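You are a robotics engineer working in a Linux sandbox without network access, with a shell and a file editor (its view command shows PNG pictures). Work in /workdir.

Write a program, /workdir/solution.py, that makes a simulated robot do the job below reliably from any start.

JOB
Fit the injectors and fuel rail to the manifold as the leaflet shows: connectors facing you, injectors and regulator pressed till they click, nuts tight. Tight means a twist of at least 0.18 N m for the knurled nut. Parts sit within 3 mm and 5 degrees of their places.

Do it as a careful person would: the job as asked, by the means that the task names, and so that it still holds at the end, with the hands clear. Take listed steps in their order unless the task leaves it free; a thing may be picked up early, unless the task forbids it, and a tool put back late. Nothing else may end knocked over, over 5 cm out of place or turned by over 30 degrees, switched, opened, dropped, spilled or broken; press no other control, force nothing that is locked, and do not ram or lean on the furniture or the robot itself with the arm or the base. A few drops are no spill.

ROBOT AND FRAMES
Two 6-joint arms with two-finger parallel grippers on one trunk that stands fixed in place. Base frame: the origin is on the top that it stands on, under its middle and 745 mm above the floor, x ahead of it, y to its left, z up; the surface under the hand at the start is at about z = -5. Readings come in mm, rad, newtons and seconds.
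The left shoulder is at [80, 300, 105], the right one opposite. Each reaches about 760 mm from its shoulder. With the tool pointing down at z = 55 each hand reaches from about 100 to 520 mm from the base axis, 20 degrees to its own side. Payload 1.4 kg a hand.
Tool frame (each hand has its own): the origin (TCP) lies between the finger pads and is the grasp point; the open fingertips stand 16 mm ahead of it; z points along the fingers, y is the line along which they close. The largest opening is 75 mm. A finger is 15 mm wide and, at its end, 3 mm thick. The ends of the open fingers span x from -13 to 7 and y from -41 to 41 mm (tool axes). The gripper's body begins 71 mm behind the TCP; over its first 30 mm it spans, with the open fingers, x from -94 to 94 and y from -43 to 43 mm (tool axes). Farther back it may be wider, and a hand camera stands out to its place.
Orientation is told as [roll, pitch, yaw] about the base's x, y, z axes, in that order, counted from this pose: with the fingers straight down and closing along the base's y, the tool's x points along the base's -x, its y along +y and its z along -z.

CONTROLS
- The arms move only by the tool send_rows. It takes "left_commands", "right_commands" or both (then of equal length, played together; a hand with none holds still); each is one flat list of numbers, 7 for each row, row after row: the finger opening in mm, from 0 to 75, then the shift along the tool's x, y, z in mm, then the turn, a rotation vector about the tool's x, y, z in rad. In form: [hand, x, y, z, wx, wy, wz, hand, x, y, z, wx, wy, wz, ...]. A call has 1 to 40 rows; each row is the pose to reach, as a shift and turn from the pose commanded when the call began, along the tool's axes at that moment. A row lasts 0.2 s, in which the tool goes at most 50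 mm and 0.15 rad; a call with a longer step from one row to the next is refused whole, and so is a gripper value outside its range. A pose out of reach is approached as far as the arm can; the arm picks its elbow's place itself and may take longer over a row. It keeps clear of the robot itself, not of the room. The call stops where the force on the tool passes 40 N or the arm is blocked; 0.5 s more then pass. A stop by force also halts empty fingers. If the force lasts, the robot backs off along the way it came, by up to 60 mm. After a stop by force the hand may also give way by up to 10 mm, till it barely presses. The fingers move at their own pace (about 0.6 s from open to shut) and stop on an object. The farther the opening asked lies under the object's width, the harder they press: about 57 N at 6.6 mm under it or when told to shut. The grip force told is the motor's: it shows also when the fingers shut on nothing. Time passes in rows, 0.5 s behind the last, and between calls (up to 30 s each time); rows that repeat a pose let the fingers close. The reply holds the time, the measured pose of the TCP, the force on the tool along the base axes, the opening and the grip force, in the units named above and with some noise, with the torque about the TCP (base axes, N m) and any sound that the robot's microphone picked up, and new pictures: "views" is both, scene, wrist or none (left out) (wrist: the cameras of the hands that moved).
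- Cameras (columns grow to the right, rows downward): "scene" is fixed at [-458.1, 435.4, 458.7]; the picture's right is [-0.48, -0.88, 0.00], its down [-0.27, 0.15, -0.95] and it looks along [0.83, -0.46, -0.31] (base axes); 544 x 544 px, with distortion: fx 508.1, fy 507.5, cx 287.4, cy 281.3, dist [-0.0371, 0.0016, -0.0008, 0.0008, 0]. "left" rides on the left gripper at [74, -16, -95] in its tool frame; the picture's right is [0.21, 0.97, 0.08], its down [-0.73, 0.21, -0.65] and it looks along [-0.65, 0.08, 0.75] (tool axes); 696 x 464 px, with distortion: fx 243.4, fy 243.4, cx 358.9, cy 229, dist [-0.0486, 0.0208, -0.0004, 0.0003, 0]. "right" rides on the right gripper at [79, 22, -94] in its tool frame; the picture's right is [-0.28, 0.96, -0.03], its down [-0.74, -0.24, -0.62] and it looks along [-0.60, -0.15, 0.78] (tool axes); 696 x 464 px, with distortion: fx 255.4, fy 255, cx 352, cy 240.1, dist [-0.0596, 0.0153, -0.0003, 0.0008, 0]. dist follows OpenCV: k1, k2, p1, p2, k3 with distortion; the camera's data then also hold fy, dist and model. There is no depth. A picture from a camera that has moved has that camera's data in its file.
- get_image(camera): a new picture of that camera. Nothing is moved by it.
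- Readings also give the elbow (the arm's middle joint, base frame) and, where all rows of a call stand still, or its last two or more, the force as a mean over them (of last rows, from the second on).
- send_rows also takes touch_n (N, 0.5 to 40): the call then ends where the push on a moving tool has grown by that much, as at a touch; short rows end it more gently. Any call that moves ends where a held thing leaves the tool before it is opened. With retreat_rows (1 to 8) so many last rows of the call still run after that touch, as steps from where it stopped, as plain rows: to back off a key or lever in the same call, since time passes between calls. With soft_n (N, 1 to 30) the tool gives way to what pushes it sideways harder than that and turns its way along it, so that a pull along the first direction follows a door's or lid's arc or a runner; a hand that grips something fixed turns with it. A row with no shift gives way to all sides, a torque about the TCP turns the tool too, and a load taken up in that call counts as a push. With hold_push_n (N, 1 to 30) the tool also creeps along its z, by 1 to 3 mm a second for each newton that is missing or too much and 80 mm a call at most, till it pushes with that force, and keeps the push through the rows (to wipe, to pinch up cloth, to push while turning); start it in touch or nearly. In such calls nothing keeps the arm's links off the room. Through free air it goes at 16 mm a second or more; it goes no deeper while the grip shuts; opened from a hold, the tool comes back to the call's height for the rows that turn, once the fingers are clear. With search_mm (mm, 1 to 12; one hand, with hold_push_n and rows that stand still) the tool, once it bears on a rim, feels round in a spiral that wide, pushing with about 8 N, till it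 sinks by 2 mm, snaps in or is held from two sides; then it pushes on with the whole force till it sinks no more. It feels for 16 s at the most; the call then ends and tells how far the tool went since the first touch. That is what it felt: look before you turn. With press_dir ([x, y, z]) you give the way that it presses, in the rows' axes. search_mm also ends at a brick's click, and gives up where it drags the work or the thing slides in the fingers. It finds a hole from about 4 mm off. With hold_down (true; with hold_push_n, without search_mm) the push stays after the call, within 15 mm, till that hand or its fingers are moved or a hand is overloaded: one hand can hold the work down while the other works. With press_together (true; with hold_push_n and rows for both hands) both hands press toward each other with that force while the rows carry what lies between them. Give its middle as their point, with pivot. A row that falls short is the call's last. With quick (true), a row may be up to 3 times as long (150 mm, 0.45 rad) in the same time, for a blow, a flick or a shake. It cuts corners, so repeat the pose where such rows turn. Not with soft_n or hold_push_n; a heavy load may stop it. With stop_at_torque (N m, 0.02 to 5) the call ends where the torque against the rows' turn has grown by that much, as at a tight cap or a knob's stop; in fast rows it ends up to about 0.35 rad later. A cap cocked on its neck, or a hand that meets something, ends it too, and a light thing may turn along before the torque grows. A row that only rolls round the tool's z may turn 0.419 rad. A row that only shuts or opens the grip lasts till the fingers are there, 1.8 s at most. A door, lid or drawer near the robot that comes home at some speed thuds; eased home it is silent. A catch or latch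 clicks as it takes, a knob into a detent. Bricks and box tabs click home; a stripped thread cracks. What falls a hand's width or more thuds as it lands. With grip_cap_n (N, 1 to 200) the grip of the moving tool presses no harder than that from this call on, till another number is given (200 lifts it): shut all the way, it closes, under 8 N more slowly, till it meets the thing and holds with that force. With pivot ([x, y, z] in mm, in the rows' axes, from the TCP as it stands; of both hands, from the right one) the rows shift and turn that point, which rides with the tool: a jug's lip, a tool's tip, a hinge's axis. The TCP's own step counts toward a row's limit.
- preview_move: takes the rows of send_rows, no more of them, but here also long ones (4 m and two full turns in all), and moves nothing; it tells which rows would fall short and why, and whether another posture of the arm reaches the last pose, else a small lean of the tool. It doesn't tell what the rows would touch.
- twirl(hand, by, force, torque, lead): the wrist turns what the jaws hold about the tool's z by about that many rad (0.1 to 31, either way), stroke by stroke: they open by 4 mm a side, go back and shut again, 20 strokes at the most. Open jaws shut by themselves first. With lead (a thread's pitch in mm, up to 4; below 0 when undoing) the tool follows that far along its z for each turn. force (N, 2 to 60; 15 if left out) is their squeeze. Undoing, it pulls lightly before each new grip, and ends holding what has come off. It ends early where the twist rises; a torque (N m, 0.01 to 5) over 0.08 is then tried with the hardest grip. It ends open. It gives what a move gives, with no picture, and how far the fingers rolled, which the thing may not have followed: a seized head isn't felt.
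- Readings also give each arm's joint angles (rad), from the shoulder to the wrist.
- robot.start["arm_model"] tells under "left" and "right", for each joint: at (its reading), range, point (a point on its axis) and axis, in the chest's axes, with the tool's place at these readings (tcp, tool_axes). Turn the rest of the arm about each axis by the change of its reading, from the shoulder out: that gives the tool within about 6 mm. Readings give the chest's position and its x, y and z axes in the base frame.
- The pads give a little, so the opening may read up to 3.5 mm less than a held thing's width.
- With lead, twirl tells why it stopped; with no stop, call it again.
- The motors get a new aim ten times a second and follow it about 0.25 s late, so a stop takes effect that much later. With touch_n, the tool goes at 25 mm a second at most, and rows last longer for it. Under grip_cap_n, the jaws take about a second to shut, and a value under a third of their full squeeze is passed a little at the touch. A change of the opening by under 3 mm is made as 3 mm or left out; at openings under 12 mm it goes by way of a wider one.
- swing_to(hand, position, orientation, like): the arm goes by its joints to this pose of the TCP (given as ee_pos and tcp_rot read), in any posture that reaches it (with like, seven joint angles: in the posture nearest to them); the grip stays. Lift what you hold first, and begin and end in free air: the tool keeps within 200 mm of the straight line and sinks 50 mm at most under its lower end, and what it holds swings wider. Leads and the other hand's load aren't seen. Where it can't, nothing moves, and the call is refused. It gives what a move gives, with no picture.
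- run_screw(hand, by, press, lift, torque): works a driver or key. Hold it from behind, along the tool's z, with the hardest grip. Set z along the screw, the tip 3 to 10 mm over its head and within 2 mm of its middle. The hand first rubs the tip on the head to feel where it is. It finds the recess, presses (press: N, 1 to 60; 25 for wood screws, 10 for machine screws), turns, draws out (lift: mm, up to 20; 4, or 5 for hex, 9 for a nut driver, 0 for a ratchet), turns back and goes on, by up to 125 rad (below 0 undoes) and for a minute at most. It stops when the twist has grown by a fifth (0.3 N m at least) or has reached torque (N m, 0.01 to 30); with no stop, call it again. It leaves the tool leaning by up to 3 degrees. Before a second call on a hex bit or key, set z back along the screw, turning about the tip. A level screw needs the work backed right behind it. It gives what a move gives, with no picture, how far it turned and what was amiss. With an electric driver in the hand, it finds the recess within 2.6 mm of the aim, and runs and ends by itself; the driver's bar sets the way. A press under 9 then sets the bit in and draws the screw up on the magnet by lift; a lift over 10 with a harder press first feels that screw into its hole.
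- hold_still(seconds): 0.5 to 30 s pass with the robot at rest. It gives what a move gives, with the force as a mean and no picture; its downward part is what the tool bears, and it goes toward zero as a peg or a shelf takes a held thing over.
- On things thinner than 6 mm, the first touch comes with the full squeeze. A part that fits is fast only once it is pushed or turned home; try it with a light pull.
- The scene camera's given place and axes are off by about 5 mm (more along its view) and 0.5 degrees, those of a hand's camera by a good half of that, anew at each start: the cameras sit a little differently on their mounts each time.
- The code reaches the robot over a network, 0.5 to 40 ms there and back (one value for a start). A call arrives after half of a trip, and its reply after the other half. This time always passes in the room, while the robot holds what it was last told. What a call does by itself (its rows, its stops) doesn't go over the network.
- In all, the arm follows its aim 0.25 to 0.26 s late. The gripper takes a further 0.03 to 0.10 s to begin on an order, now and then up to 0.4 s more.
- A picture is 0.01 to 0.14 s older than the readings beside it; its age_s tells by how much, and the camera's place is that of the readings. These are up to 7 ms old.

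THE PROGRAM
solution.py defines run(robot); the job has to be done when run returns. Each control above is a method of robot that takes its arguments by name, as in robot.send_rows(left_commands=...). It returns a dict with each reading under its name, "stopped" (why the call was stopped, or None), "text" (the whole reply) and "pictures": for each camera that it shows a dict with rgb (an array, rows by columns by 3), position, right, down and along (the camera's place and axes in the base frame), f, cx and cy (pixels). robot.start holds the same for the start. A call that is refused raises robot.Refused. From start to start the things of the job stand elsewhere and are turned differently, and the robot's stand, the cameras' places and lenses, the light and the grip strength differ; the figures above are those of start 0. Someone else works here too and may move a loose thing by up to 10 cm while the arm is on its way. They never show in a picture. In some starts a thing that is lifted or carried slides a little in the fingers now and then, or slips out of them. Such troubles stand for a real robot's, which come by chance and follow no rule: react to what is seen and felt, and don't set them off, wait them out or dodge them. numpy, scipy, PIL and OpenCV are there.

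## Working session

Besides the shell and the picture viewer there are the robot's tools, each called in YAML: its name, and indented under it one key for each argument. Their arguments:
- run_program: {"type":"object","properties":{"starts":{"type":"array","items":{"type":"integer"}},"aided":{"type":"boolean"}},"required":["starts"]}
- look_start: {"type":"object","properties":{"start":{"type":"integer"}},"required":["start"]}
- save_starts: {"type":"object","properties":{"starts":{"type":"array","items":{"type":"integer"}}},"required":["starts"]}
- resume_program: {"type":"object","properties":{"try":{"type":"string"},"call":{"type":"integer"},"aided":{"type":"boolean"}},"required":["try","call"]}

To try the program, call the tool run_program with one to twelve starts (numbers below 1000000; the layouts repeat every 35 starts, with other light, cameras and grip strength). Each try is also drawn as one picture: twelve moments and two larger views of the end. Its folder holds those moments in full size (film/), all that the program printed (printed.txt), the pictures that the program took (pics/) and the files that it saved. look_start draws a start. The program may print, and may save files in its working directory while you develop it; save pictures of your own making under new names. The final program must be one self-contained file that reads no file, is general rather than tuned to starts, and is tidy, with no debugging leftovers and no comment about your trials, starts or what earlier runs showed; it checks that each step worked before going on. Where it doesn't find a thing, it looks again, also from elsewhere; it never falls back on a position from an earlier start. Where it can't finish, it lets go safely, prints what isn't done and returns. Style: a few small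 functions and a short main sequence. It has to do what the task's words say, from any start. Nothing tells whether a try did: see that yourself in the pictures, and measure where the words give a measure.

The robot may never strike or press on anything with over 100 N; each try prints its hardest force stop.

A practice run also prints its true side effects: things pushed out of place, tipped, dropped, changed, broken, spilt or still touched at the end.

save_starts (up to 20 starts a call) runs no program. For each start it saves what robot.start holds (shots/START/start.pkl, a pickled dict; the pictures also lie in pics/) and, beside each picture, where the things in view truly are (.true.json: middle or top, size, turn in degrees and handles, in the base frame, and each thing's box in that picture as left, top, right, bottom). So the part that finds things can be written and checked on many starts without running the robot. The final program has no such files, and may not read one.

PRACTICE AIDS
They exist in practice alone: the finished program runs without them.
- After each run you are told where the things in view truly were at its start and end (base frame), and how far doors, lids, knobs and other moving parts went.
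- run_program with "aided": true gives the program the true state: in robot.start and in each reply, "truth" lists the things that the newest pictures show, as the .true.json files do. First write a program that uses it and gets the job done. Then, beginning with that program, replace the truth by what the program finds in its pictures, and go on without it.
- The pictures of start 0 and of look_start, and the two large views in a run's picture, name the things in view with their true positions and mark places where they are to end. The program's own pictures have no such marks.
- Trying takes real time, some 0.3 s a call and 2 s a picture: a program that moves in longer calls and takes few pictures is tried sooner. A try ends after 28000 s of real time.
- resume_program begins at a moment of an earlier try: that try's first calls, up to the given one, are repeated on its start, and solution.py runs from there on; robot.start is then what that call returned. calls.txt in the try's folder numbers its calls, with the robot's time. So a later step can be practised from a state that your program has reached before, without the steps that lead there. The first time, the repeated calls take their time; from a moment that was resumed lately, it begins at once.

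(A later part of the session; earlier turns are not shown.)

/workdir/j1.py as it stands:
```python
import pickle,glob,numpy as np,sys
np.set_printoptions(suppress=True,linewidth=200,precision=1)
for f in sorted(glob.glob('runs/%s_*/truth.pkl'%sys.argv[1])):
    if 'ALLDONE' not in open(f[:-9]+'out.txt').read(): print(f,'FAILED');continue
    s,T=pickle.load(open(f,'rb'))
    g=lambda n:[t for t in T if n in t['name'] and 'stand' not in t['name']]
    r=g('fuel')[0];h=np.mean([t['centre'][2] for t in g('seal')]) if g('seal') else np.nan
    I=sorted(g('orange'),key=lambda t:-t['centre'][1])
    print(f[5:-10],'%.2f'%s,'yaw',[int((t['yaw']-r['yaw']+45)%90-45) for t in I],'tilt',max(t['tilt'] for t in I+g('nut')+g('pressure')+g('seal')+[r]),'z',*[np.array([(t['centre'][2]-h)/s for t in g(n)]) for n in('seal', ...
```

run_program:
  starts: [70,71,74,76,77,78,80,82,84,87]
  aided: true

```text
start 70: the program ran to its end; ended at 3047 s after 2134 calls; force stops 0; side effects: none; picture: runs/046_start70/film.png
truly, at the start (base frame, mm): injector seal middle [333.0, 358.0, 0.0], turned 176.0 degrees; injector seal middle [126.0, 192.0, 0.0], turned 102.0 degrees; injector seal middle [185.0, 193.0, 0.0], turned 114.0 degrees; injector seal middle [415.0, -319.0, 0.0], turned -49.0 degrees; fuel rail middle [306.0, -70.0, 20.0], turned -78.0 degrees; rail spacer middle [252.0, -164.0, 30.0], turned 75.0 degrees; rail spacer middle [637.0, -324.0, 30.0], turned -104.0 degrees; orange injector middle [373.0, 116.0, 10.0], turned 101.0 degrees; orange injector middle [305.0, 146.0, 5.0], turned -57.0 degrees; orange injector middle [207.0, 115.0, 5.0], turned 143.0 degrees; orange injector middle [465.0, 182.0, 5.0], turned -74.0 degrees; knurled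 nut middle [514.0, 337.0, 3.0], turned 77.0 degrees; knurled nut middle [470.0, -247.0, 3.0], turned -52.0 degrees; pressure regulator middle [530.0, -444.0, 15.0], turned 3.0 degrees; injector stand middle [377.0, 227.0, 10.0], turned -79.0 degrees; regulator stand middle [364.0, -390.0, 6.0], turned -20.0 degrees
truly, at the end (base frame, mm): injector seal middle [434.0, -180.0, 44.0], turned 78.0 degrees; injector seal middle [419.0, -101.0, 44.0], turned -132.0 degrees; injector seal middle [404.0, -23.0, 44.0], turned -56.0 degrees; fuel rail middle [425.0, -64.0, 131.0], turned -79.0 degrees; rail spacer middle [422.0, 21.0, 78.0], turned 57.0 degrees; rail spacer middle [453.0, -135.0, 78.0], turned -110.0 degrees; orange injector middle [381.0, 53.0, 75.0], turned -79.0 degrees; orange injector middle [396.0, -25.0, 75.0], turned -79.0 degrees; orange injector middle [411.0, -103.0, 75.0], turned -82.0 degrees; orange injector middle [426.0, -182.0, 75.0], turned -80.0 degrees; knurled nut middle [453.0, -136.0, 126.0], turned -114.0 degrees; knurled nut middle [423.0, 21.0, 126.0], turned -42.0 degrees; pressure regulator middle [441.0, -221.0, 174.0], turned -56.0 degrees; regulator stand middle [364.0, -390.0, 6.0], turned -20.0 degrees; injector stand middle [376.0, 226.0, 10.0], turned -80.0 degrees

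start 71: the program ran to its end; ended at 2407 s after 1685 calls; force stops 0; side effects: none; picture: runs/046_start71/film.png
truly, at the start (base frame, mm): injector seal middle [407.0, 311.0, 1.0], turned -155.0 degrees; injector seal middle [186.0, 238.0, 1.0], turned 130.0 degrees; injector seal middle [111.0, -56.0, 1.0], turned -12.0 degrees; injector seal middle [251.0, 224.0, 1.0], turned 132.0 degrees; fuel rail middle [248.0, -72.0, 20.0], turned -80.0 degrees; rail spacer middle [495.0, -430.0, 30.0], turned -70.0 degrees; rail spacer middle [517.0, -23.0, 30.0], turned 126.0 degrees; orange injector middle [144.0, 318.0, 5.0], turned 10.0 degrees; orange injector middle [107.0, 166.0, 5.0], turned 137.0 degrees; orange injector middle [223.0, 158.0, 5.0], turned 106.0 degrees; orange injector middle [311.0, -59.0, 9.0], turned 177.0 degrees; knurled nut middle [462.0, -227.0, 3.0], turned 24.0 degrees; pressure regulator middle [304.0, -335.0, 16.0], turned 32.0 degrees; injector stand middle [372.0, 261.0, 10.0], turned -43.0 degrees; regulator stand middle [384.0, -275.0, 6.0], turned -67.0 degrees; leaflet middle [632.0, 56.0, 127.0], turned -81.0 degrees
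truly, at the end (base frame, mm): injector seal middle [391.0, -147.0, 45.0], turned -3.0 degrees; injector seal middle [375.0, -70.0, 45.0], turned -43.0 degrees; injector seal middle [360.0, 7.0, 45.0], turned -107.0 degrees; injector seal middle [344.0, 86.0, 45.0], turned 179.0 degrees; fuel rail middle [381.0, -32.0, 131.0], turned -79.0 degrees; rail spacer middle [409.0, -103.0, 78.0], turned -86.0 degrees; rail spacer middle [378.0, 53.0, 78.0], turned 167.0 degrees; orange injector middle [383.0, -149.0, 75.0], turned -78.0 degrees; orange injector middle [368.0, -72.0, 75.0], turned -79.0 degrees; orange injector middle [352.0, 6.0, 75.0], turned -78.0 degrees; orange injector middle [336.0, 84.0, 76.0], turned -78.0 degrees; knurled nut middle [378.0, 52.0, 125.0], turned -78.0 degrees; knurled nut middle [410.0, -103.0, 125.0], turned -106.0 degrees; pressure regulator middle [398.0, -187.0, 173.0], turned 137.0 degrees; regulator stand middle [384.0, -275.0, 6.0], turned -67.0 degrees; injector stand middle [372.0, 261.0, 10.0], turned -43.0 degrees

start 74: the program ran to its end; ended at 1917 s after 1064 calls; force stops 0; side effects: none; picture: runs/046_start74/film.png
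truly, at the start (base frame, mm): injector seal middle [410.0, -310.0, -4.0], turned -164.0 degrees; injector seal middle [443.0, 121.0, -4.0], turned 47.0 degrees; injector seal middle [203.0, 237.0, -4.0], turned -4.0 degrees; fuel rail middle [206.0, -195.0, 13.0], turned -82.0 degrees; rail spacer middle [476.0, -285.0, 22.0], turned -92.0 degrees; rail spacer middle [434.0, -440.0, 22.0], turned 135.0 degrees; orange injector middle [538.0, 290.0, 0.0], turned 62.0 degrees; orange injector middle [261.0, -56.0, 0.0], turned -167.0 degrees; orange injector middle [107.0, 71.0, 0.0], turned -54.0 degrees; orange injector middle [448.0, 255.0, 0.0], turned 7.0 degrees; knurled nut middle [300.0, 121.0, -2.0], turned -179.0 degrees; knurled nut middle [266.0, -481.0, -2.0], turned 91.0 degrees; pressure regulator middle [561.0, -364.0, 9.0], turned -20.0 degrees; regulator stand middle [363.0, -370.0, 19.0], turned 66.0 degrees; injector stand middle [323.0, 255.0, 4.0], turned -86.0 degrees; leaflet middle [632.0, 1.0, 131.0], turned -78.0 degrees
truly, at the end (base frame, mm): injector seal middle [394.0, -121.0, 35.0], turned -165.0 degrees; injector seal middle [372.0, 21.0, 35.0], turned -114.0 degrees; injector seal middle [405.0, -191.0, 35.0], turned -164.0 degrees; injector seal middle [383.0, -50.0, 35.0], turned -4.0 degrees; fuel rail middle [125.0, -226.0, 13.0], turned -85.0 degrees; rail spacer middle [401.0, -11.0, 65.0], turned -146.0 degrees; rail spacer middle [424.0, -152.0, 65.0], turned -124.0 degrees; orange injector middle [398.0, -192.0, 62.0], turned -82.0 degrees; orange injector middle [365.0, 19.0, 63.0], turned -81.0 degrees; orange injector middle [376.0, -51.0, 62.0], turned -81.0 degrees; orange injector middle [387.0, -122.0, 63.0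], turned -81.0 degrees; knurled nut middle [300.0, 121.0, -2.0], turned -179.0 degrees; knurled nut middle [266.0, -481.0, -2.0], turned 91.0 degrees; pressure regulator middle [561.0, -364.0, 9.0], turned -20.0 degrees; regulator stand middle [363.0, -370.0, 19.0], turned 66.0 degrees; injector stand middle [323.0, 255.0, 4.0], turned -86.0 degrees

start 76: the program ran to its end; ended at 1574 s after 946 calls; force stops 0; side effects: none; picture: runs/046_start76/film.png
truly, at the start (base frame, mm): injector seal middle [564.0, 113.0, 4.0], turned 168.0 degrees; injector seal middle [480.0, 237.0, 4.0], turned -19.0 degrees; injector seal middle [497.0, -321.0, 4.0], turned 149.0 degrees; injector seal middle [232.0, 261.0, 4.0], turned 135.0 degrees; fuel rail middle [252.0, -177.0, 23.0], turned -88.0 degrees; rail spacer middle [444.0, -361.0, 32.0], turned 146.0 degrees; rail spacer middle [419.0, -302.0, 32.0], turned 36.0 degrees; orange injector middle [513.0, 129.0, 8.0], turned 70.0 degrees; orange injector middle [259.0, 63.0, 8.0], turned -169.0 degrees; orange injector middle [338.0, -63.0, 16.0], turned -23.0 degrees; orange injector middle [122.0, 88.0, 8.0], turned 134.0 degrees; knurled nut middle [141.0, 25.0, 6.0], turned -139.0 degrees; knurled nut middle [548.0, -304.0, 6.0], turned 84.0 degrees; pressure regulator middle [263.0, -440.0, 18.0], turned -113.0 degrees; injector stand middle [379.0, 217.0, 13.0], turned -56.0 degrees; regulator stand middle [357.0, -418.0, 9.0], turned -94.0 degrees
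truly, at the end (base frame, mm): injector seal middle [150.0, -78.0, 4.0], turned 44.0 degrees; injector seal middle [367.0, 15.0, 47.0], turned -25.0 degrees; injector seal middle [384.0, -62.0, 47.0], turned 139.0 degrees; injector seal middle [161.0, -53.0, 37.0], turned -62.0 degrees; fuel rail middle [173.0, -160.0, 23.0], turned -91.0 degrees; rail spacer middle [444.0, -361.0, 32.0], turned 146.0 degrees; rail spacer middle [419.0, -302.0, 32.0], turned 36.0 degrees; orange injector middle [513.0, 130.0, 8.0], turned 73.0 degrees; orange injector middle [259.0, 63.0, 8.0], turned -169.0 degrees; orange injector middle [338.0, -63.0, 16.0], turned -23.0 degrees; orange injector middle [122.0, 88.0, 8.0], turned 134.0 degrees; knurled nut middle [141.0, 25.0, 6.0], turned -139.0 degrees; knurled nut middle [548.0, -304.0, 6.0], turned 84.0 degrees; pressure regulator middle [263.0, -440.0, 18.0], turned -113.0 degrees; regulator stand middle [357.0, -418.0, 9.0], turned -94.0 degrees; injector stand middle [379.0, 217.0, 13.0], turned -56.0 degrees

start 77: the program ran to its end; ended at 2340 s after 1630 calls; force stops 0; side effects: none; picture: runs/046_start77/film.png
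truly, at the start (base frame, mm): injector seal middle [241.0, -385.0, 1.0], turned -132.0 degrees; injector seal middle [506.0, -354.0, 1.0], turned 119.0 degrees; injector seal middle [255.0, 269.0, 1.0], turned -153.0 degrees; fuel rail middle [263.0, -73.0, 18.0], turned -94.0 degrees; rail spacer middle [570.0, -330.0, 27.0], turned -141.0 degrees; rail spacer middle [239.0, -289.0, 27.0], turned -127.0 degrees; orange injector middle [289.0, 422.0, 5.0], turned -153.0 degrees; orange injector middle [167.0, 360.0, 5.0], turned 120.0 degrees; orange injector middle [425.0, 278.0, 5.0], turned -174.0 degrees; orange injector middle [431.0, -7.0, 45.0], turned -62.0 degrees; knurled nut middle [482.0, 187.0, 3.0], turned 128.0 degrees; knurled nut middle [274.0, 196.0, 3.0], turned 40.0 degrees; pressure regulator middle [404.0, -298.0, 14.0], turned -151.0 degrees; regulator stand middle [360.0, -337.0, 24.0], turned -65.0 degrees; injector stand middle [347.0, 337.0, 9.0], turned -121.0 degrees; leaflet middle [668.0, -12.0, 127.0], turned -78.0 degrees
truly, at the end (base frame, mm): injector seal middle [409.0, -106.0, 40.0], turned -97.0 degrees; injector seal middle [395.0, -35.0, 40.0], turned -68.0 degrees; injector seal middle [379.0, 35.0, 40.0], turned 29.0 degrees; injector seal middle [365.0, 106.0, 40.0], turned -78.0 degrees; fuel rail middle [400.0, -1.0, 118.0], turned -78.0 degrees; rail spacer middle [426.0, -66.0, 71.0], turned -140.0 degrees; rail spacer middle [396.0, 76.0, 71.0], turned -61.0 degrees; orange injector middle [388.0, -37.0, 68.0], turned -78.0 degrees; orange injector middle [402.0, -107.0, 68.0], turned -77.0 degrees; orange injector middle [373.0, 33.0, 68.0], turned -78.0 degrees; orange injector middle [358.0, 104.0, 68.0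], turned -78.0 degrees; knurled nut middle [396.0, 75.0, 114.0], turned 65.0 degrees; knurled nut middle [426.0, -65.0, 114.0], turned 163.0 degrees; pressure regulator middle [415.0, -141.0, 157.0], turned 143.0 degrees; regulator stand middle [360.0, -337.0, 24.0], turned -65.0 degrees; injector stand middle [347.0, 337.0, 9.0], turned -121.0 degrees

start 78: the program ran to its end; ended at 3196 s after 2131 calls; force stops 0; side effects: none; picture: runs/046_start78/film.png
truly, at the start (base frame, mm): injector seal middle [319.0, -13.0, 5.0], turned 160.0 degrees; injector seal middle [288.0, 125.0, 5.0], turned -8.0 degrees; injector seal middle [474.0, -408.0, 5.0], turned -157.0 degrees; injector seal middle [432.0, 288.0, 5.0], turned 148.0 degrees; fuel rail middle [189.0, -127.0, 25.0], turned -66.0 degrees; rail spacer middle [416.0, -441.0, 35.0], turned 165.0 degrees; rail spacer middle [423.0, -239.0, 35.0], turned 150.0 degrees; orange injector middle [198.0, 187.0, 10.0], turned 162.0 degrees; orange injector middle [311.0, -140.0, 10.0], turned -70.0 degrees; orange injector middle [388.0, 130.0, 55.0], turned 19.0 degrees; orange injector middle [202.0, 341.0, 10.0], turned 173.0 degrees; knurled nut middle [307.0, 73.0, 8.0], turned -166.0 degrees; knurled nut middle [447.0, -350.0, 8.0], turned 116.0 degrees; pressure regulator middle [601.0, -351.0, 20.0], turned -34.0 degrees; injector stand middle [333.0, 270.0, 15.0], turned -82.0 degrees; regulator stand middle [355.0, -354.0, 10.0], turned -28.0 degrees
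truly, at the end (base frame, mm): injector seal middle [393.0, 8.0, 50.0], turned 150.0 degrees; injector seal middle [378.0, 87.0, 50.0], turned 15.0 degrees; injector seal middle [407.0, -70.0, 50.0], turned -59.0 degrees; injector seal middle [422.0, -150.0, 50.0], turned -97.0 degrees; fuel rail middle [414.0, -33.0, 137.0], turned -80.0 degrees; rail spacer middle [441.0, -105.0, 83.0], turned 178.0 degrees; rail spacer middle [413.0, 53.0, 83.0], turned 178.0 degrees; orange injector middle [371.0, 86.0, 80.0], turned -80.0 degrees; orange injector middle [385.0, 7.0, 80.0], turned -81.0 degrees; orange injector middle [414.0, -151.0, 80.0], turned -80.0 degrees; orange injector middle [400.0, -72.0, 80.0], turned -79.0 degrees; knurled nut middle [413.0, 53.0, 131.0], turned 147.0 degrees; knurled nut middle [441.0, -105.0, 131.0], turned -19.0 degrees; pressure regulator middle [813.0, -326.0, 20.0], turned -27.0 degrees; regulator stand middle [355.0, -354.0, 10.0], turned -28.0 degrees; injector stand middle [333.0, 270.0, 15.0], turned -82.0 degrees

start 80: the program ran to its end; ended at 2695 s after 1853 calls; force stops 0; side effects: none; picture: runs/046_start80/film.png
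truly, at the start (base frame, mm): injector seal middle [203.0, -3.0, 2.0], turned 121.0 degrees; injector seal middle [348.0, 354.0, 2.0], turned -108.0 degrees; injector seal middle [429.0, 369.0, 2.0], turned 62.0 degrees; injector seal middle [608.0, -307.0, 2.0], turned 89.0 degrees; fuel rail middle [290.0, -40.0, 21.0], turned -78.0 degrees; rail spacer middle [435.0, -422.0, 32.0], turned 150.0 degrees; rail spacer middle [382.0, -275.0, 32.0], turned 144.0 degrees; orange injector middle [133.0, 57.0, 6.0], turned 32.0 degrees; orange injector middle [351.0, -5.0, 15.0], turned 12.0 degrees; orange injector middle [452.0, 231.0, 6.0], turned -46.0 degrees; orange injector middle [146.0, 224.0, 6.0], turned 129.0 degrees; knurled nut middle [218.0, -188.0, 4.0], turned -131.0 degrees; knurled nut middle [271.0, 197.0, 4.0], turned 59.0 degrees; pressure regulator middle [581.0, -246.0, 17.0], turned -7.0 degrees; regulator stand middle [393.0, -357.0, 7.0], turned -126.0 degrees; injector stand middle [338.0, 237.0, 11.0], turned -67.0 degrees
truly, at the end (base frame, mm): injector seal middle [384.0, 52.0, 47.0], turned -161.0 degrees; injector seal middle [420.0, -107.0, 47.0], turned -107.0 degrees; injector seal middle [439.0, -186.0, 47.0], turned 20.0 degrees; injector seal middle [402.0, -27.0, 47.0], turned -1.0 degrees; fuel rail middle [425.0, -67.0, 135.0], turned -77.0 degrees; rail spacer middle [456.0, -140.0, 81.0], turned -151.0 degrees; rail spacer middle [420.0, 19.0, 81.0], turned -135.0 degrees; orange injector middle [412.0, -108.0, 78.0], turned -78.0 degrees; orange injector middle [376.0, 51.0, 79.0], turned -78.0 degrees; orange injector middle [394.0, -29.0, 78.0], turned -77.0 degrees; orange injector middle [431.0, -188.0, 78.0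], turned -77.0 degrees; knurled nut middle [457.0, -140.0, 130.0], turned -21.0 degrees; knurled nut middle [420.0, 19.0, 130.0], turned -166.0 degrees; pressure regulator middle [446.0, -227.0, 179.0], turned -60.0 degrees; injector stand middle [338.0, 237.0, 11.0], turned -67.0 degrees; regulator stand middle [393.0, -357.0, 7.0], turned -126.0 degrees

start 82: the program ran to its end; ended at 2098 s after 1247 calls; force stops 4, the hardest at 45 N; side effects: none; picture: runs/046_start82/film.png
truly, at the start (base frame, mm): injector seal middle [71.0, 100.0, -4.0], turned -17.0 degrees; injector seal middle [184.0, -175.0, -4.0], turned -75.0 degrees; injector seal middle [404.0, -335.0, -4.0], turned -108.0 degrees; fuel rail middle [272.0, -127.0, 15.0], turned -83.0 degrees; rail spacer middle [439.0, -327.0, 24.0], turned 90.0 degrees; rail spacer middle [231.0, -481.0, 24.0], turned 5.0 degrees; orange injector middle [291.0, 100.0, 0.0], turned -43.0 degrees; orange injector middle [461.0, 276.0, 0.0], turned -34.0 degrees; orange injector middle [292.0, -91.0, 0.0], turned 2.0 degrees; orange injector middle [353.0, -182.0, 8.0], turned -176.0 degrees; knurled nut middle [604.0, 99.0, -2.0], turned 177.0 degrees; pressure regulator middle [504.0, -340.0, 10.0], turned 121.0 degrees; injector stand middle [420.0, 153.0, 11.0], turned -50.0 degrees; regulator stand middle [280.0, -418.0, 21.0], turned -73.0 degrees; leaflet middle [644.0, -136.0, 113.0], turned -90.0 degrees; leaflet middle [454.0, 645.0, 113.0], turned 179.0 degrees
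truly, at the end (base frame, mm): injector seal middle [395.0, -157.0, 38.0], turned 45.0 degrees; injector seal middle [377.0, -4.0, 38.0], turned 89.0 degrees; injector seal middle [403.0, -234.0, 38.0], turned -89.0 degrees; injector seal middle [386.0, -80.0, 38.0], turned -65.0 degrees; fuel rail middle [178.0, -69.0, 16.0], turned -89.0 degrees; rail spacer middle [408.0, -39.0, 71.0], turned 105.0 degrees; rail spacer middle [425.0, -193.0, 71.0], turned 113.0 degrees; orange injector middle [378.0, -82.0, 68.0], turned -84.0 degrees; orange injector middle [387.0, -159.0, 68.0], turned -84.0 degrees; orange injector middle [370.0, -4.0, 68.0], turned -83.0 degrees; orange injector middle [264.0, -9.0, 5.0], turned -45.0 degrees; knurled nut middle [604.0, 99.0, -2.0], turned 177.0 degrees; pressure regulator middle [504.0, -340.0, 10.0], turned 121.0 degrees; regulator stand middle [280.0, -418.0, 21.0], turned -73.0 degrees; injector stand middle [420.0, 153.0, 11.0], turned -50.0 degrees; leaflet middle [454.0, 645.0, 113.0], turned 179.0 degrees

start 84: the program ran to its end; ended at 3786 s after 2496 calls; force stops 0; side effects: none; picture: runs/046_start84/film.png
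truly, at the start (base frame, mm): injector seal middle [534.0, 82.0, 3.0], turned -78.0 degrees; injector seal middle [284.0, -310.0, 3.0], turned -37.0 degrees; injector seal middle [210.0, 27.0, 3.0], turned -80.0 degrees; injector seal middle [331.0, -352.0, 3.0], turned -177.0 degrees; fuel rail middle [285.0, -112.0, 21.0], turned -103.0 degrees; rail spacer middle [125.0, -251.0, 30.0], turned -22.0 degrees; rail spacer middle [447.0, -484.0, 30.0], turned 24.0 degrees; orange injector middle [482.0, 90.0, 7.0], turned -79.0 degrees; orange injector middle [484.0, 54.0, 12.0], turned 89.0 degrees; orange injector middle [220.0, 114.0, 7.0], turned -62.0 degrees; knurled nut middle [309.0, 274.0, 5.0], turned 102.0 degrees; knurled nut middle [388.0, 380.0, 5.0], turned -40.0 degrees; pressure regulator middle [132.0, -145.0, 17.0], turned -105.0 degrees; injector stand middle [482.0, 230.0, 12.0], turned -59.0 degrees; regulator stand middle [206.0, -361.0, 27.0], turned -114.0 degrees; leaflet middle [620.0, -181.0, 135.0], turned -100.0 degrees
truly, at the end (base frame, mm): injector seal middle [370.0, -135.0, 44.0], turned 169.0 degrees; injector seal middle [384.0, -63.0, 44.0], turned -164.0 degrees; injector seal middle [356.0, -207.0, 44.0], turned 154.0 degrees; fuel rail middle [388.0, -105.0, 123.0], turned -101.0 degrees; rail spacer middle [415.0, -32.0, 74.0], turned -123.0 degrees; rail spacer middle [387.0, -176.0, 74.0], turned 37.0 degrees; orange injector middle [377.0, -62.0, 72.0], turned -103.0 degrees; orange injector middle [391.0, 10.0, 72.0], turned -101.0 degrees; orange injector middle [349.0, -206.0, 72.0], turned -100.0 degrees; orange injector middle [363.0, -134.0, 72.0], turned -102.0 degrees; knurled nut middle [416.0, -32.0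, 118.0], turned 103.0 degrees; knurled nut middle [387.0, -176.0, 118.0], turned -126.0 degrees; pressure regulator middle [347.0, -243.0, 162.0], turned -102.0 degrees; regulator stand middle [206.0, -361.0, 27.0], turned -114.0 degrees; injector stand middle [482.0, 230.0, 12.0], turned -59.0 degrees; leaflet middle [620.0, -181.0, 135.0], turned -100.0 degrees

start 87: the program ran to its end; ended at 2554 s after 1629 calls; force stops 0; side effects: none; picture: runs/046_start87/film.png
truly, at the start (base frame, mm): injector seal middle [618.0, 219.0, 2.0], turned 141.0 degrees; injector seal middle [359.0, 122.0, 2.0], turned 149.0 degrees; injector seal middle [279.0, 265.0, 2.0], turned 103.0 degrees; injector seal middle [500.0, -109.0, 2.0], turned 77.0 degrees; fuel rail middle [132.0, -177.0, 20.0], turned 173.0 degrees; rail spacer middle [272.0, -386.0, 29.0], turned 16.0 degrees; rail spacer middle [363.0, -367.0, 29.0], turned 174.0 degrees; orange injector middle [385.0, 207.0, 6.0], turned -41.0 degrees; orange injector middle [99.0, 67.0, 6.0], turned 168.0 degrees; orange injector middle [549.0, 297.0, 6.0], turned -133.0 degrees; orange injector middle [273.0, 35.0, 6.0], turned 37.0 degrees; knurled nut middle [115.0, -458.0, 4.0], turned 86.0 degrees; knurled nut middle [316.0, -438.0, 4.0], turned 15.0 degrees; injector stand middle [483.0, 176.0, 11.0], turned -139.0 degrees; regulator stand middle [175.0, -335.0, 7.0], turned -144.0 degrees; leaflet middle [638.0, -150.0, 127.0], turned -97.0 degrees
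truly, at the end (base frame, mm): injector seal middle [347.0, -244.0, 43.0], turned -40.0 degrees; injector seal middle [374.0, -96.0, 43.0], turned -9.0 degrees; injector seal middle [360.0, -170.0, 43.0], turned -54.0 degrees; fuel rail middle [379.0, -139.0, 124.0], turned -100.0 degrees; rail spacer middle [378.0, -212.0, 75.0], turned 89.0 degrees; rail spacer middle [406.0, -64.0, 75.0], turned -138.0 degrees; orange injector middle [353.0, -169.0, 72.0], turned -100.0 degrees; orange injector middle [366.0, -95.0, 72.0], turned -100.0 degrees; orange injector middle [339.0, -243.0, 72.0], turned -100.0 degrees; orange injector middle [380.0, -21.0, 72.0], turned -102.0 degrees; knurled nut middle [379.0, -211.0, 119.0], turned 148.0 degrees; knurled nut middle [406.0, -64.0, 119.0], turned 83.0 degrees; pressure regulator middle [338.0, -281.0, 164.0], turned -86.0 degrees; regulator stand middle [175.0, -335.0, 7.0], turned -144.0 degrees; injector stand middle [483.0, 176.0, 11.0], turned -139.0 degrees
```

```bash
cd /workdir; python3 j1.py 046 2>&1 | cut -c1-160 | head -30; N=40 ./mis 046 | head -120
```

```text
046_start70 1.05 yaw [0, 0, -3, -1] tilt 1 z [0. 0. 0. 0.] [29.5 29.5 29.5 29.5] [32.4 32.4] [78. 78.] [82.8] [123.7]
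046_start71 1.04 yaw [1, 1, 0, 1] tilt 1 z [0. 0. 0. 0.] [28.8 28.8 28.8 29.8] [31.7 31.7] [76.9 76.9] [82.6] [123.]
runs/046_start74/truth.pkl FAILED
runs/046_start76/truth.pkl FAILED
046_start77 0.95 yaw [0, 0, 0, 1] tilt 2 z [0. 0. 0. 0.] [29.6 29.6 29.6 29.6] [32.8 32.8] [78.3 78.3] [82.5] [123.8]
runs/046_start78/truth.pkl FAILED
046_start80 1.07 yaw [-1, 0, -1, 0] tilt 1 z [0. 0. 0. 0.] [28.9 29.8 28.9 28.9] [31.7 31.7] [77.4 77.4] [82.] [123.]
runs/046_start82/truth.pkl FAILED
046_start84 0.96 yaw [0, -2, -1, 1] tilt 180 z [0. 0. 0. 0.] [29.1 29.1 29.1 29.1] [31.2 31.2] [77. 77.] [82.2] [122.8]
046_start87 0.98 yaw [-2, 0, 0, 0] tilt 1 z [0. 0. 0. 0.] [29.5 29.5 29.5 29.5] [32.5 32.5] [77.3 77.3] [82.3] [123.]
== runs/046_start70
== runs/046_start71
== runs/046_start74
492  (left hand): SLIP [put_down, approach, travel] 
699  (left hand): SLIP [take, rise] 
824 the rail is gone [take] 
849 no hand can take the rail [plan] 
851 no hand can get at the rail [set_aside, shove] 
851 no hand can get at the rail [set_aside, shove] 
877 no hand can get at the rail [set_aside, shove] 
877 no hand can get at the rail [set_aside, shove] 
877 no hand can get at the rail [set_aside, shove] 
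903 no hand can get at the rail [set_aside, shove] 
903 no hand can get at the rail [set_aside, shove] 
903 no hand can get at the rail [set_aside, shove] 
929 no hand can get at the rail [set_aside, shove] 
929 no hand can get at the rail [set_aside, shove] 
929 no hand can get at the rail [set_aside, shove] 
955 no hand can get at the rail [set_aside, shove] 
955 no hand can get at the rail [set_aside, shove] 
955 no hand can get at the rail [set_aside, shove] 
981 no hand can get at the rail [set_aside, shove] 
981 no hand can get at the rail [set_aside, shove] 
981 no hand can get at the rail [set_aside, shove] 
1007 no hand can get at the rail [set_aside, shove] 
1007 no hand can get at the rail [set_aside, shove] 
1007 no hand can get at the rail [set_aside, shove] 
1033 no hand can get at the rail [set_aside, shove] 
1033 no hand can get at the rail [set_aside, shove] 
== runs/046_start76
102 the seal is gone [take] 
391 the seal is gone [take] 
== runs/046_start77
210  (right hand): SLIP [set_in, feel_in, settle] 
== runs/046_start78
107  (left hand): SLIP [approach, travel] 
648 the injector is gone [take] 
1570  (right hand): SLIP [approach, travel] 
== runs/046_start80
== runs/046_start82
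120  (right hand): force 45 N  [take, settle] 
184  (right hand): force 44 N  [take, settle] 
245  (right hand): force 44 N  [take, settle] 
280  (right hand): force 44 N  [take, settle] 
289 a row fell short [take, settle] 
548  (right hand): SLIP [approach, travel] 
== runs/046_start84
277  (right hand): SLIP [approach, travel] 
451 the seal was left to rock [put_down] 
544 the fingers missed the seal [take] 
589  (right hand): SLIP [take, rise] 
632  (right hand): SLIP [take, rise] 
727 the fingers missed the seal [take] 
1941  (right hand): SLIP [approach, travel] 
1987  (right hand): SLIP [put_down, approach, travel] 
2350 the regulator is gone [take] 
== runs/046_start87
```

```bash
cd /workdir && echo 74; A=810 N=25 W=260 ./lg 046_start74 'plan|refit|MISHAP|shove|grip'; echo 76; N=70 W=330 ./lg 046_start76 'plan|MISHAP|shove|grip|stock|joint seal|inspect'
```

```text
74
818 1395 refit injector 0.61 1.53 [-0.47 -0.13 0.2 -0.06 0.07 -0.89]
818 1395 plan rail [193.88 -203.4 19.79] direct 1.70 right hold 0 pitch 15 [385.95 -85.42 98.82]
824 1419 refit rail 0.02 0.04 [2.08 0.71 -0.43 0.78 0.18 1.38]
824 1419 MISHAP the rail is gone [set_in bring take] [([125 -226 13] tilt 0 yaw -85 [-9 35])]
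849 1447 MISHAP no hand can take the rail [set_in bring plan] [([125 -226 13] tilt 0 yaw -85 [-9 35])]
851 1462 MISHAP no hand can get at the rail [set_aside shove] [([125 -226 13] tilt 0 yaw -85 [-9 35])]
851 1462 MISHAP no hand can get at the rail [set_aside shove] [([125 -226 13] tilt 0 yaw -85 [-9 35])]
877 1510 MISHAP no hand can get at the rail [set_aside shove] [([125 -226 13] tilt 0 yaw -85 [-9 35])]
877 1510 MISHAP no hand can get at the rail [set_aside shove] [([125 -226 13] tilt 0 yaw -85 [-9 35])]
877 1510 MISHAP no hand can get at the rail [set_aside shove] [([125 -226 13] tilt 0 yaw -85 [-9 35])]
903 1566 MISHAP no hand can get at the rail [set_aside shove] [([125 -226 13] tilt 0 yaw -85 [-9 35])]
903 1566 MISHAP no hand can get at the rail [set_aside shove] [([125 -226 13] tilt 0 yaw -85 [-9 35])]
903 1566 MISHAP no hand can get at the rail [set_aside shove] [([125 -226 13] tilt 0 yaw -85 [-9 35])]
929 1625 MISHAP no hand can get at the rail [set_aside shove] [([125 -226 13] tilt 0 yaw -85 [-9 35])]
929 1625 MISHAP no hand can get at the rail [set_aside shove] [([125 -226 13] tilt 0 yaw -85 [-9 35])]
929 1625 MISHAP no hand can get at the rail [set_aside shove] [([125 -226 13] tilt 0 yaw -85 [-9 35])]
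955 1685 MISHAP no hand can get at the rail [set_aside shove] [([125 -226 13] tilt 0 yaw -85 [-9 35])]
955 1685 MISHAP no hand can get at the rail [set_aside shove] [([125 -226 13] tilt 0 yaw -85 [-9 35])]
955 1685 MISHAP no hand can get at the rail [set_aside shove] [([125 -226 13] tilt 0 yaw -85 [-9 35])]
981 1738 MISHAP no hand can get at the rail [set_aside shove] [([125 -226 13] tilt 0 yaw -85 [-9 35])]
981 1738 MISHAP no hand can get at the rail [set_aside shove] [([125 -226 13] tilt 0 yaw -85 [-9 35])]
981 1738 MISHAP no hand can get at the rail [set_aside shove] [([125 -226 13] tilt 0 yaw -85 [-9 35])]
1007 1797 MISHAP no hand can get at the rail [set_aside shove] [([125 -226 13] tilt 0 yaw -85 [-9 35])]
1007 1797 MISHAP no hand can get at the rail [set_aside shove] [([125 -226 13] tilt 0 yaw -85 [-9 35])]
1007 1797 MISHAP no hand can get at the rail [set_aside shove] [([125 -226 13] tilt 0 yaw -85 [-9 35])]
76
72 92 joint seal [497. -321. 5.] 1.20 1.22
72 92 joint seal [477. 238. 6.] 1.25 1.30
72 92 joint seal [561. 114. 5.] 1.07 1.11
72 92 joint seal [228. 261. 5.] 1.22 1.30
72 92 stock rail[238. -190. 21.] seal[497. -321. 5.] seal[477. 238. 6.] seal[561. 114. 5.] seal[228. 261. 5.] injector stand[377. 217. 15.] regulator stand[357. -418. 10.] injector[258. 74. 10.] injector[520. 122. 10.] injector[129. 92. 10.] injector[333. -75. 17.] regulator[262. -441. 21.] nut[139. 24. 10.] nut[546. -303. 10.] 
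72 92 plan seal [561.46 113.79 4.82] relay 19.66 left hold 2 pitch -45 [151.27 -76.41 0. ]
86 136 grip seal width 14.4 of 20.5 6.5 off [-1.83 -1.16 0.28]
96 152 plan seal [151.64 -76.11 4.8 ] direct 0.36 right hold 0 pitch 0 [364.97 14.43 43.16]
102 167 MISHAP the seal is gone [set_in bring take] [([150 -78 4] tilt 0 yaw 44 [-2 9])]
127 195 stock rail[238. -190. 21.] seal[497. -321. 5.] seal[477. 238. 6.] seal[228. 261. 5.] injector stand[377. 217. 15.] regulator stand[357. -418. 10.] injector[258. 74. 10.] injector[520. 122. 10.] injector[129. 92. 10.] injector[333. -75. 17.] regulator[262. -441. 21.] nut[139. 24. 10.] nut[546. -303. 10.] spacer[444. -360.
252 384 stock rail[238. -190. 21.] seal[497. -321. 5.] seal[477. 238. 6.] seal[228. 261. 5.] injector stand[377. 217. 15.] regulator stand[357. -418. 10.] injector[258. 74. 10.] injector[520. 122. 10.] injector[129. 92. 10.] injector[333. -75. 17.] regulator[262. -441. 21.] nut[139. 24. 10.] nut[546. -303. 10.] spacer[444. -360.
252 384 plan seal [476.54 238.24 5.57] direct 0.38 left hold 0 pitch 0 [364.97 14.43 43.16]
263 430 grip seal width 16 of 20.5 6.3 off [0.95 0.39 0.37]
287 462 inspect seal aside 0.9 height 4.4 tilt 0.9 yaw 30 False [([367 14 51] tilt 1 yaw -25 [46 56])]
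305 492 inspect seal aside 0.3 height -0.1 tilt 2 yaw -0 False [([367 15 47] tilt 0 yaw -25 [42 52])]
305 492 plan seal [496.88 -320.71 5.09] direct 0.36 right hold 0 pitch 0 [381.91 -61.68 43.1 ]
319 515 grip seal width 15.7 of 20.5 5.3 off [1.08 0.68 -0.67]
343 546 inspect seal aside 1.1 height 4.2 tilt 1.1 yaw -15.2 False [([385 -63 51] tilt 0 yaw 140 [46 56])]
361 580 inspect seal aside 0.4 height -0.1 tilt 1.3 yaw 0 False [([384 -62 47] tilt 0 yaw 139 [42 52])]
361 580 plan seal [227.92 260.5 4.81] relay 0.02 left hold 0 pitch 0 [159.12 -52.44 0. ]
372 627 grip seal width 15.7 of 20.5 5.9 off [1.02 0.46 -0.13]
385 649 plan seal [159.27 -51.99 4.8 ] direct 0.36 right hold 0 pitch 0 [398.85 -137.8 43.04]
391 666 MISHAP the seal is gone [set_in bring take] [([150 -78 4] tilt 0 yaw 44 [-2 9])]
416 691 stock rail[238. -190. 21.] seal[382. -62. 48.] seal[365. 15. 48.] injector stand[377. 217. 15.] regulator stand[357. -418. 10.] injector[258. 74. 10.] injector[520. 122. 10.] injector[129. 92. 10.] injector[333. -75. 17.] regulator[262. -441. 21.] nut[139. 24. 10.] nut[546. -303. 10.] spacer[444. -360. 32.] spacer[418. -
541 870 stock rail[238. -190. 21.] seal[382. -62. 48.] seal[365. 15. 48.] injector stand[377. 217. 15.] regulator stand[357. -418. 10.] injector[258. 74. 10.] injector[520. 122. 10.] injector[129. 92. 10.] injector[333. -75. 17.] regulator[262. -441. 21.] nut[139. 24. 10.] nut[546. -303. 10.] spacer[444. -360. 32.] spacer[418. -
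665 1085 stock rail[238. -190. 21.] seal[382. -62. 48.] seal[365. 15. 48.] injector stand[377. 217. 15.] regulator stand[357. -418. 10.] injector[258. 74. 10.] injector[520. 122. 10.] injector[129. 92. 10.] injector[333. -75. 17.] regulator[262. -441. 21.] nut[139. 24. 10.] nut[546. -303. 10.] spacer[444. -360. 32.] spacer[418. 
789 1282 joint seal [379. -61. 54.] 0.64 0.67
789 1282 stock rail[238. -190. 21.] seal[382. -62. 48.] seal[365. 15. 48.] injector stand[377. 217. 15.] regulator stand[357. -418. 10.] injector[258. 74. 10.] injector[520. 122. 10.] injector[129. 92. 10.] injector[333. -75. 17.] regulator[262. -441. 21.] nut[139. 24. 10.] nut[546. -303. 10.] spacer[444. -360. 32.] spacer[418. 
913 1493 stock rail[238. -190. 21.] seal[382. -62. 48.] seal[365. 15. 48.] injector stand[377. 217. 15.] regulator stand[357. -418. 10.] injector[258. 74. 10.] injector[520. 122. 10.] injector[129. 92. 10.] injector[333. -75. 17.] regulator[262. -441. 21.] nut[139. 24. 10.] nut[546. -303. 10.] spacer[444. -360. 32.] spacer[418. 
```

```bash
cd /workdir && echo 78; A=1550 N=25 W=200 ./lg 046_start78 'plan|refit|MISHAP|shove|grip|travel|joint|!!' | head -14; A=1570 N=25 W=200 ./lg 046_start78 'joint|Mishap'; echo 82; N=70 W=230 ./lg 046_start82 'plan|MISHAP|shove|grip|!!' | head -40;  A=548 N=25 W=200 ./lg 046_start82 'joint|Mishap'; W=500 N=1 ./lg 046_start82 stock
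```

```text
78
1550 2208 refit nut 0.56 1.02 [0.94 1.14 1.23 -0.17 -0.59 -0.03]
1550 2208 plan regulator [597.34 -352.21 20.53] direct 2.28 right hold 0 pitch -68 [424.29 -189.33 150.05]
1551 2214 travel left 1 [-0.24 -0.58 1.89 1.32 1.65 0.01]
1553 2219 travel right 2 [-0.38 1.11 0.65 1.3 0.93 1.52]
1557 2230 refit regulator 0.40 1.22 [-0.47 -0.22 -0.42 -0.65 0.2 0.36]
1567 2238 grip regulator width 33.7 of 33.1 41 off [-0.6 -2.51 2.76]
1569 2240 travel right 2 [0.49 -0.3 2.1 0.26 2.09 0.26]
1570 2244 !! send_rows stopped in row 11 (right hand): the held thing left the tool
1570 2244 MISHAP the right arm stopped: stopped in row 11 (right hand): the held thing left the tool
1576 2250 travel right 1 [-0.16 0.53 1.28 1. 1.05 1.94]
1580 2255 travel right 1 [-0.04 0.65 1.36 0.54 1.25 1.92]
1583 2258 travel right 1 [-0.02 0.52 1.54 0.45 0.89 1.94]
1586 2262 travel right 1 [-0.12 0.37 1.4 1.1 0.86 1.36]
1589 2264 travel right 1 [-0.21 0.47 1.53 1.12 1.09 1.36]
 raise Mishap(f"no {name} was found")
<run_path>.Mishap: no regulator was found
82
72 93 plan seal [258.64 210.14 5.19] direct 0.38 left hold 0 pitch 0 [375.54 -3.47 42.56]
83 133 grip seal width 15.4 of 20.4 5.6 off [0.22 -0.09 -0.19]
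108 167 plan seal [183.47 -176.21 4.48] direct 0.46 right hold 0 pitch 0 [384.58 -80.39 42.45]
120 186 !! send_rows stopped in row 6 (right hand): the force on the tool passed its limit at 45 N 
120 186 MISHAP the right arm stopped: stopped in row 6 (right hand): the force on the tool passed its limit at 45 N 
120 186 plan seal [403.85 -334.97 4.73] direct 0.41 right hold 0 pitch 0 [384.58 -80.39 42.45]
128 204 grip seal width 16.1 of 20.4 5.5 off [0.01 -0.57 0.41]
172 276 plan seal [184.21 -175.27 4.1 ] direct 0.45 right hold 0 pitch 0 [393.61 -157.31 42.34]
184 298 !! send_rows stopped in row 6 (right hand): the force on the tool passed its limit at 44 N 
184 298 MISHAP the right arm stopped: stopped in row 6 (right hand): the force on the tool passed its limit at 44 N 
184 298 plan seal [69.27 98.4 4.74] direct 0.38 right hold 0 pitch 0 [393.61 -157.31 42.34]
192 316 grip seal width 14.6 of 20.4 6.6 off [-0.86 -0.49 0.93]
233 381 plan seal [184.03 -174.4 3.53] direct 0.48 right hold 0 pitch 0 [402.65 -234.23 42.23]
245 403 !! send_rows stopped in row 6 (right hand): the force on the tool passed its limit at 44 N 
245 403 MISHAP the right arm stopped: stopped in row 6 (right hand): the force on the tool passed its limit at 44 N 
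270 434 plan seal [183.28 -176.56 4.8 ] direct 0.75 right hold 0 pitch 0 [402.65 -234.23 42.23]
280 449 !! send_rows stopped in row 5 (right hand): the force on the tool passed its limit at 44 N 
280 449 MISHAP the right arm stopped: stopped in row 5 (right hand): the force on the tool passed its limit at 44 N 
280 449 plan seal [184.57 -176.45 3.92] direct 1.24 right hold 0 pitch 0 [402.65 -234.23 42.23]
289 468 !! send_rows None right hand out of reach approached as far as the arm can: row 5 (row 5: the arm would meet the robots body; short by 3 mm and 0.017 rad)
289 468 MISHAP the right arm stopped: a row fell short [set_in bring take settle trace play check] [([184 -175 -4] tilt 0 yaw -75 [-9 1])]
289 468 plan seal [183.06 -176.6 4.2 ] direct 1.94 right hold 0 pitch 0 [402.65 -234.23 42.23]
300 489 grip seal width 15.8 of 20.4 6 off [1.64 1.82 -1.53]
344 564 plan spacer [439.08 -326.72 32.02] direct 0.34 right hold 0 pitch -30 [406.36 -38.85 46.71]
357 587 grip spacer width 18.2 of 19.2 33 off [1.61 0.2 0.39]
387 626 plan spacer [231.46 -481.76 31.86] direct 0.22 right hold 0 pitch -22 [424.43 -192.69 46.49]
399 646 grip spacer width 18.5 of 19.2 32.4 off [0.95 0.27 -0.02]
431 694 plan injector [294.82 -102.05 9.87] direct 2.18 right hold 0 pitch 68 [375.59 -3.45 33.59]
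444 721 grip injector width 11.3 of 12.2 37.1 off [-1.42 -0.51 -0.67]
494 796 !! send_rows None heard: snap
505 810 plan injector [354.83 -171.08 17.55] relay 4.79 right hold 2 pitch 105 [150.07 132.13 10.07]
520 856 grip injector width 12.2 of 12.2 41.2 off [-10.1 2.67 -5. ]
533 877 plan injector [148.77 77.08 10.13] direct 1.67 right hold 0 pitch 53 [384.62 -80.37 33.48]
536 887 plan injector [140.11 74.59 9.26] direct 1.61 right hold 0 pitch 45 [384.62 -80.37 33.48]
545 901 grip injector width 11 of 12.2 43.7 off [0.89 -0.49 0.32]
548 906 !! send_rows stopped in row 10 (right hand): the held thing left the tool
548 906 MISHAP the right arm stopped: stopped in row 10 (right hand): the held thing left the tool
702 1151 plan injector [277.76 94.87 9.75] direct 1.86 left hold 0 pitch 60 [384.62 -80.37 33.48]
713 1196 grip injector width 11 of 12.2 44.1 off [0.03 0.31 0.58]
758 1266 !! send_rows None heard: snap
579 940 joint injector [278. 91. 16.] 1.03 1.09
 raise Mishap(f"no {name} was found")
<run_path>.Mishap: no injector was found
72 93 stock rail[261. -139. 21.] seal[404. -335. 5.] seal[183. -176. 4.] seal[69. 98. 5.] seal[259. 210. 5.] injector stand[417. 154. 21.] regulator stand[280. -419. 31.] injector[278. 95. 10.] injector[295. -102. 10.] injector[448. 269. 10.] regulator[505. -340. 21.] nut[129. -59. 10.] nut[601. 101. 10.] spacer[231. -482. 32.] spacer[439. -327. 32.] injector[355. -171. 18.]
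```

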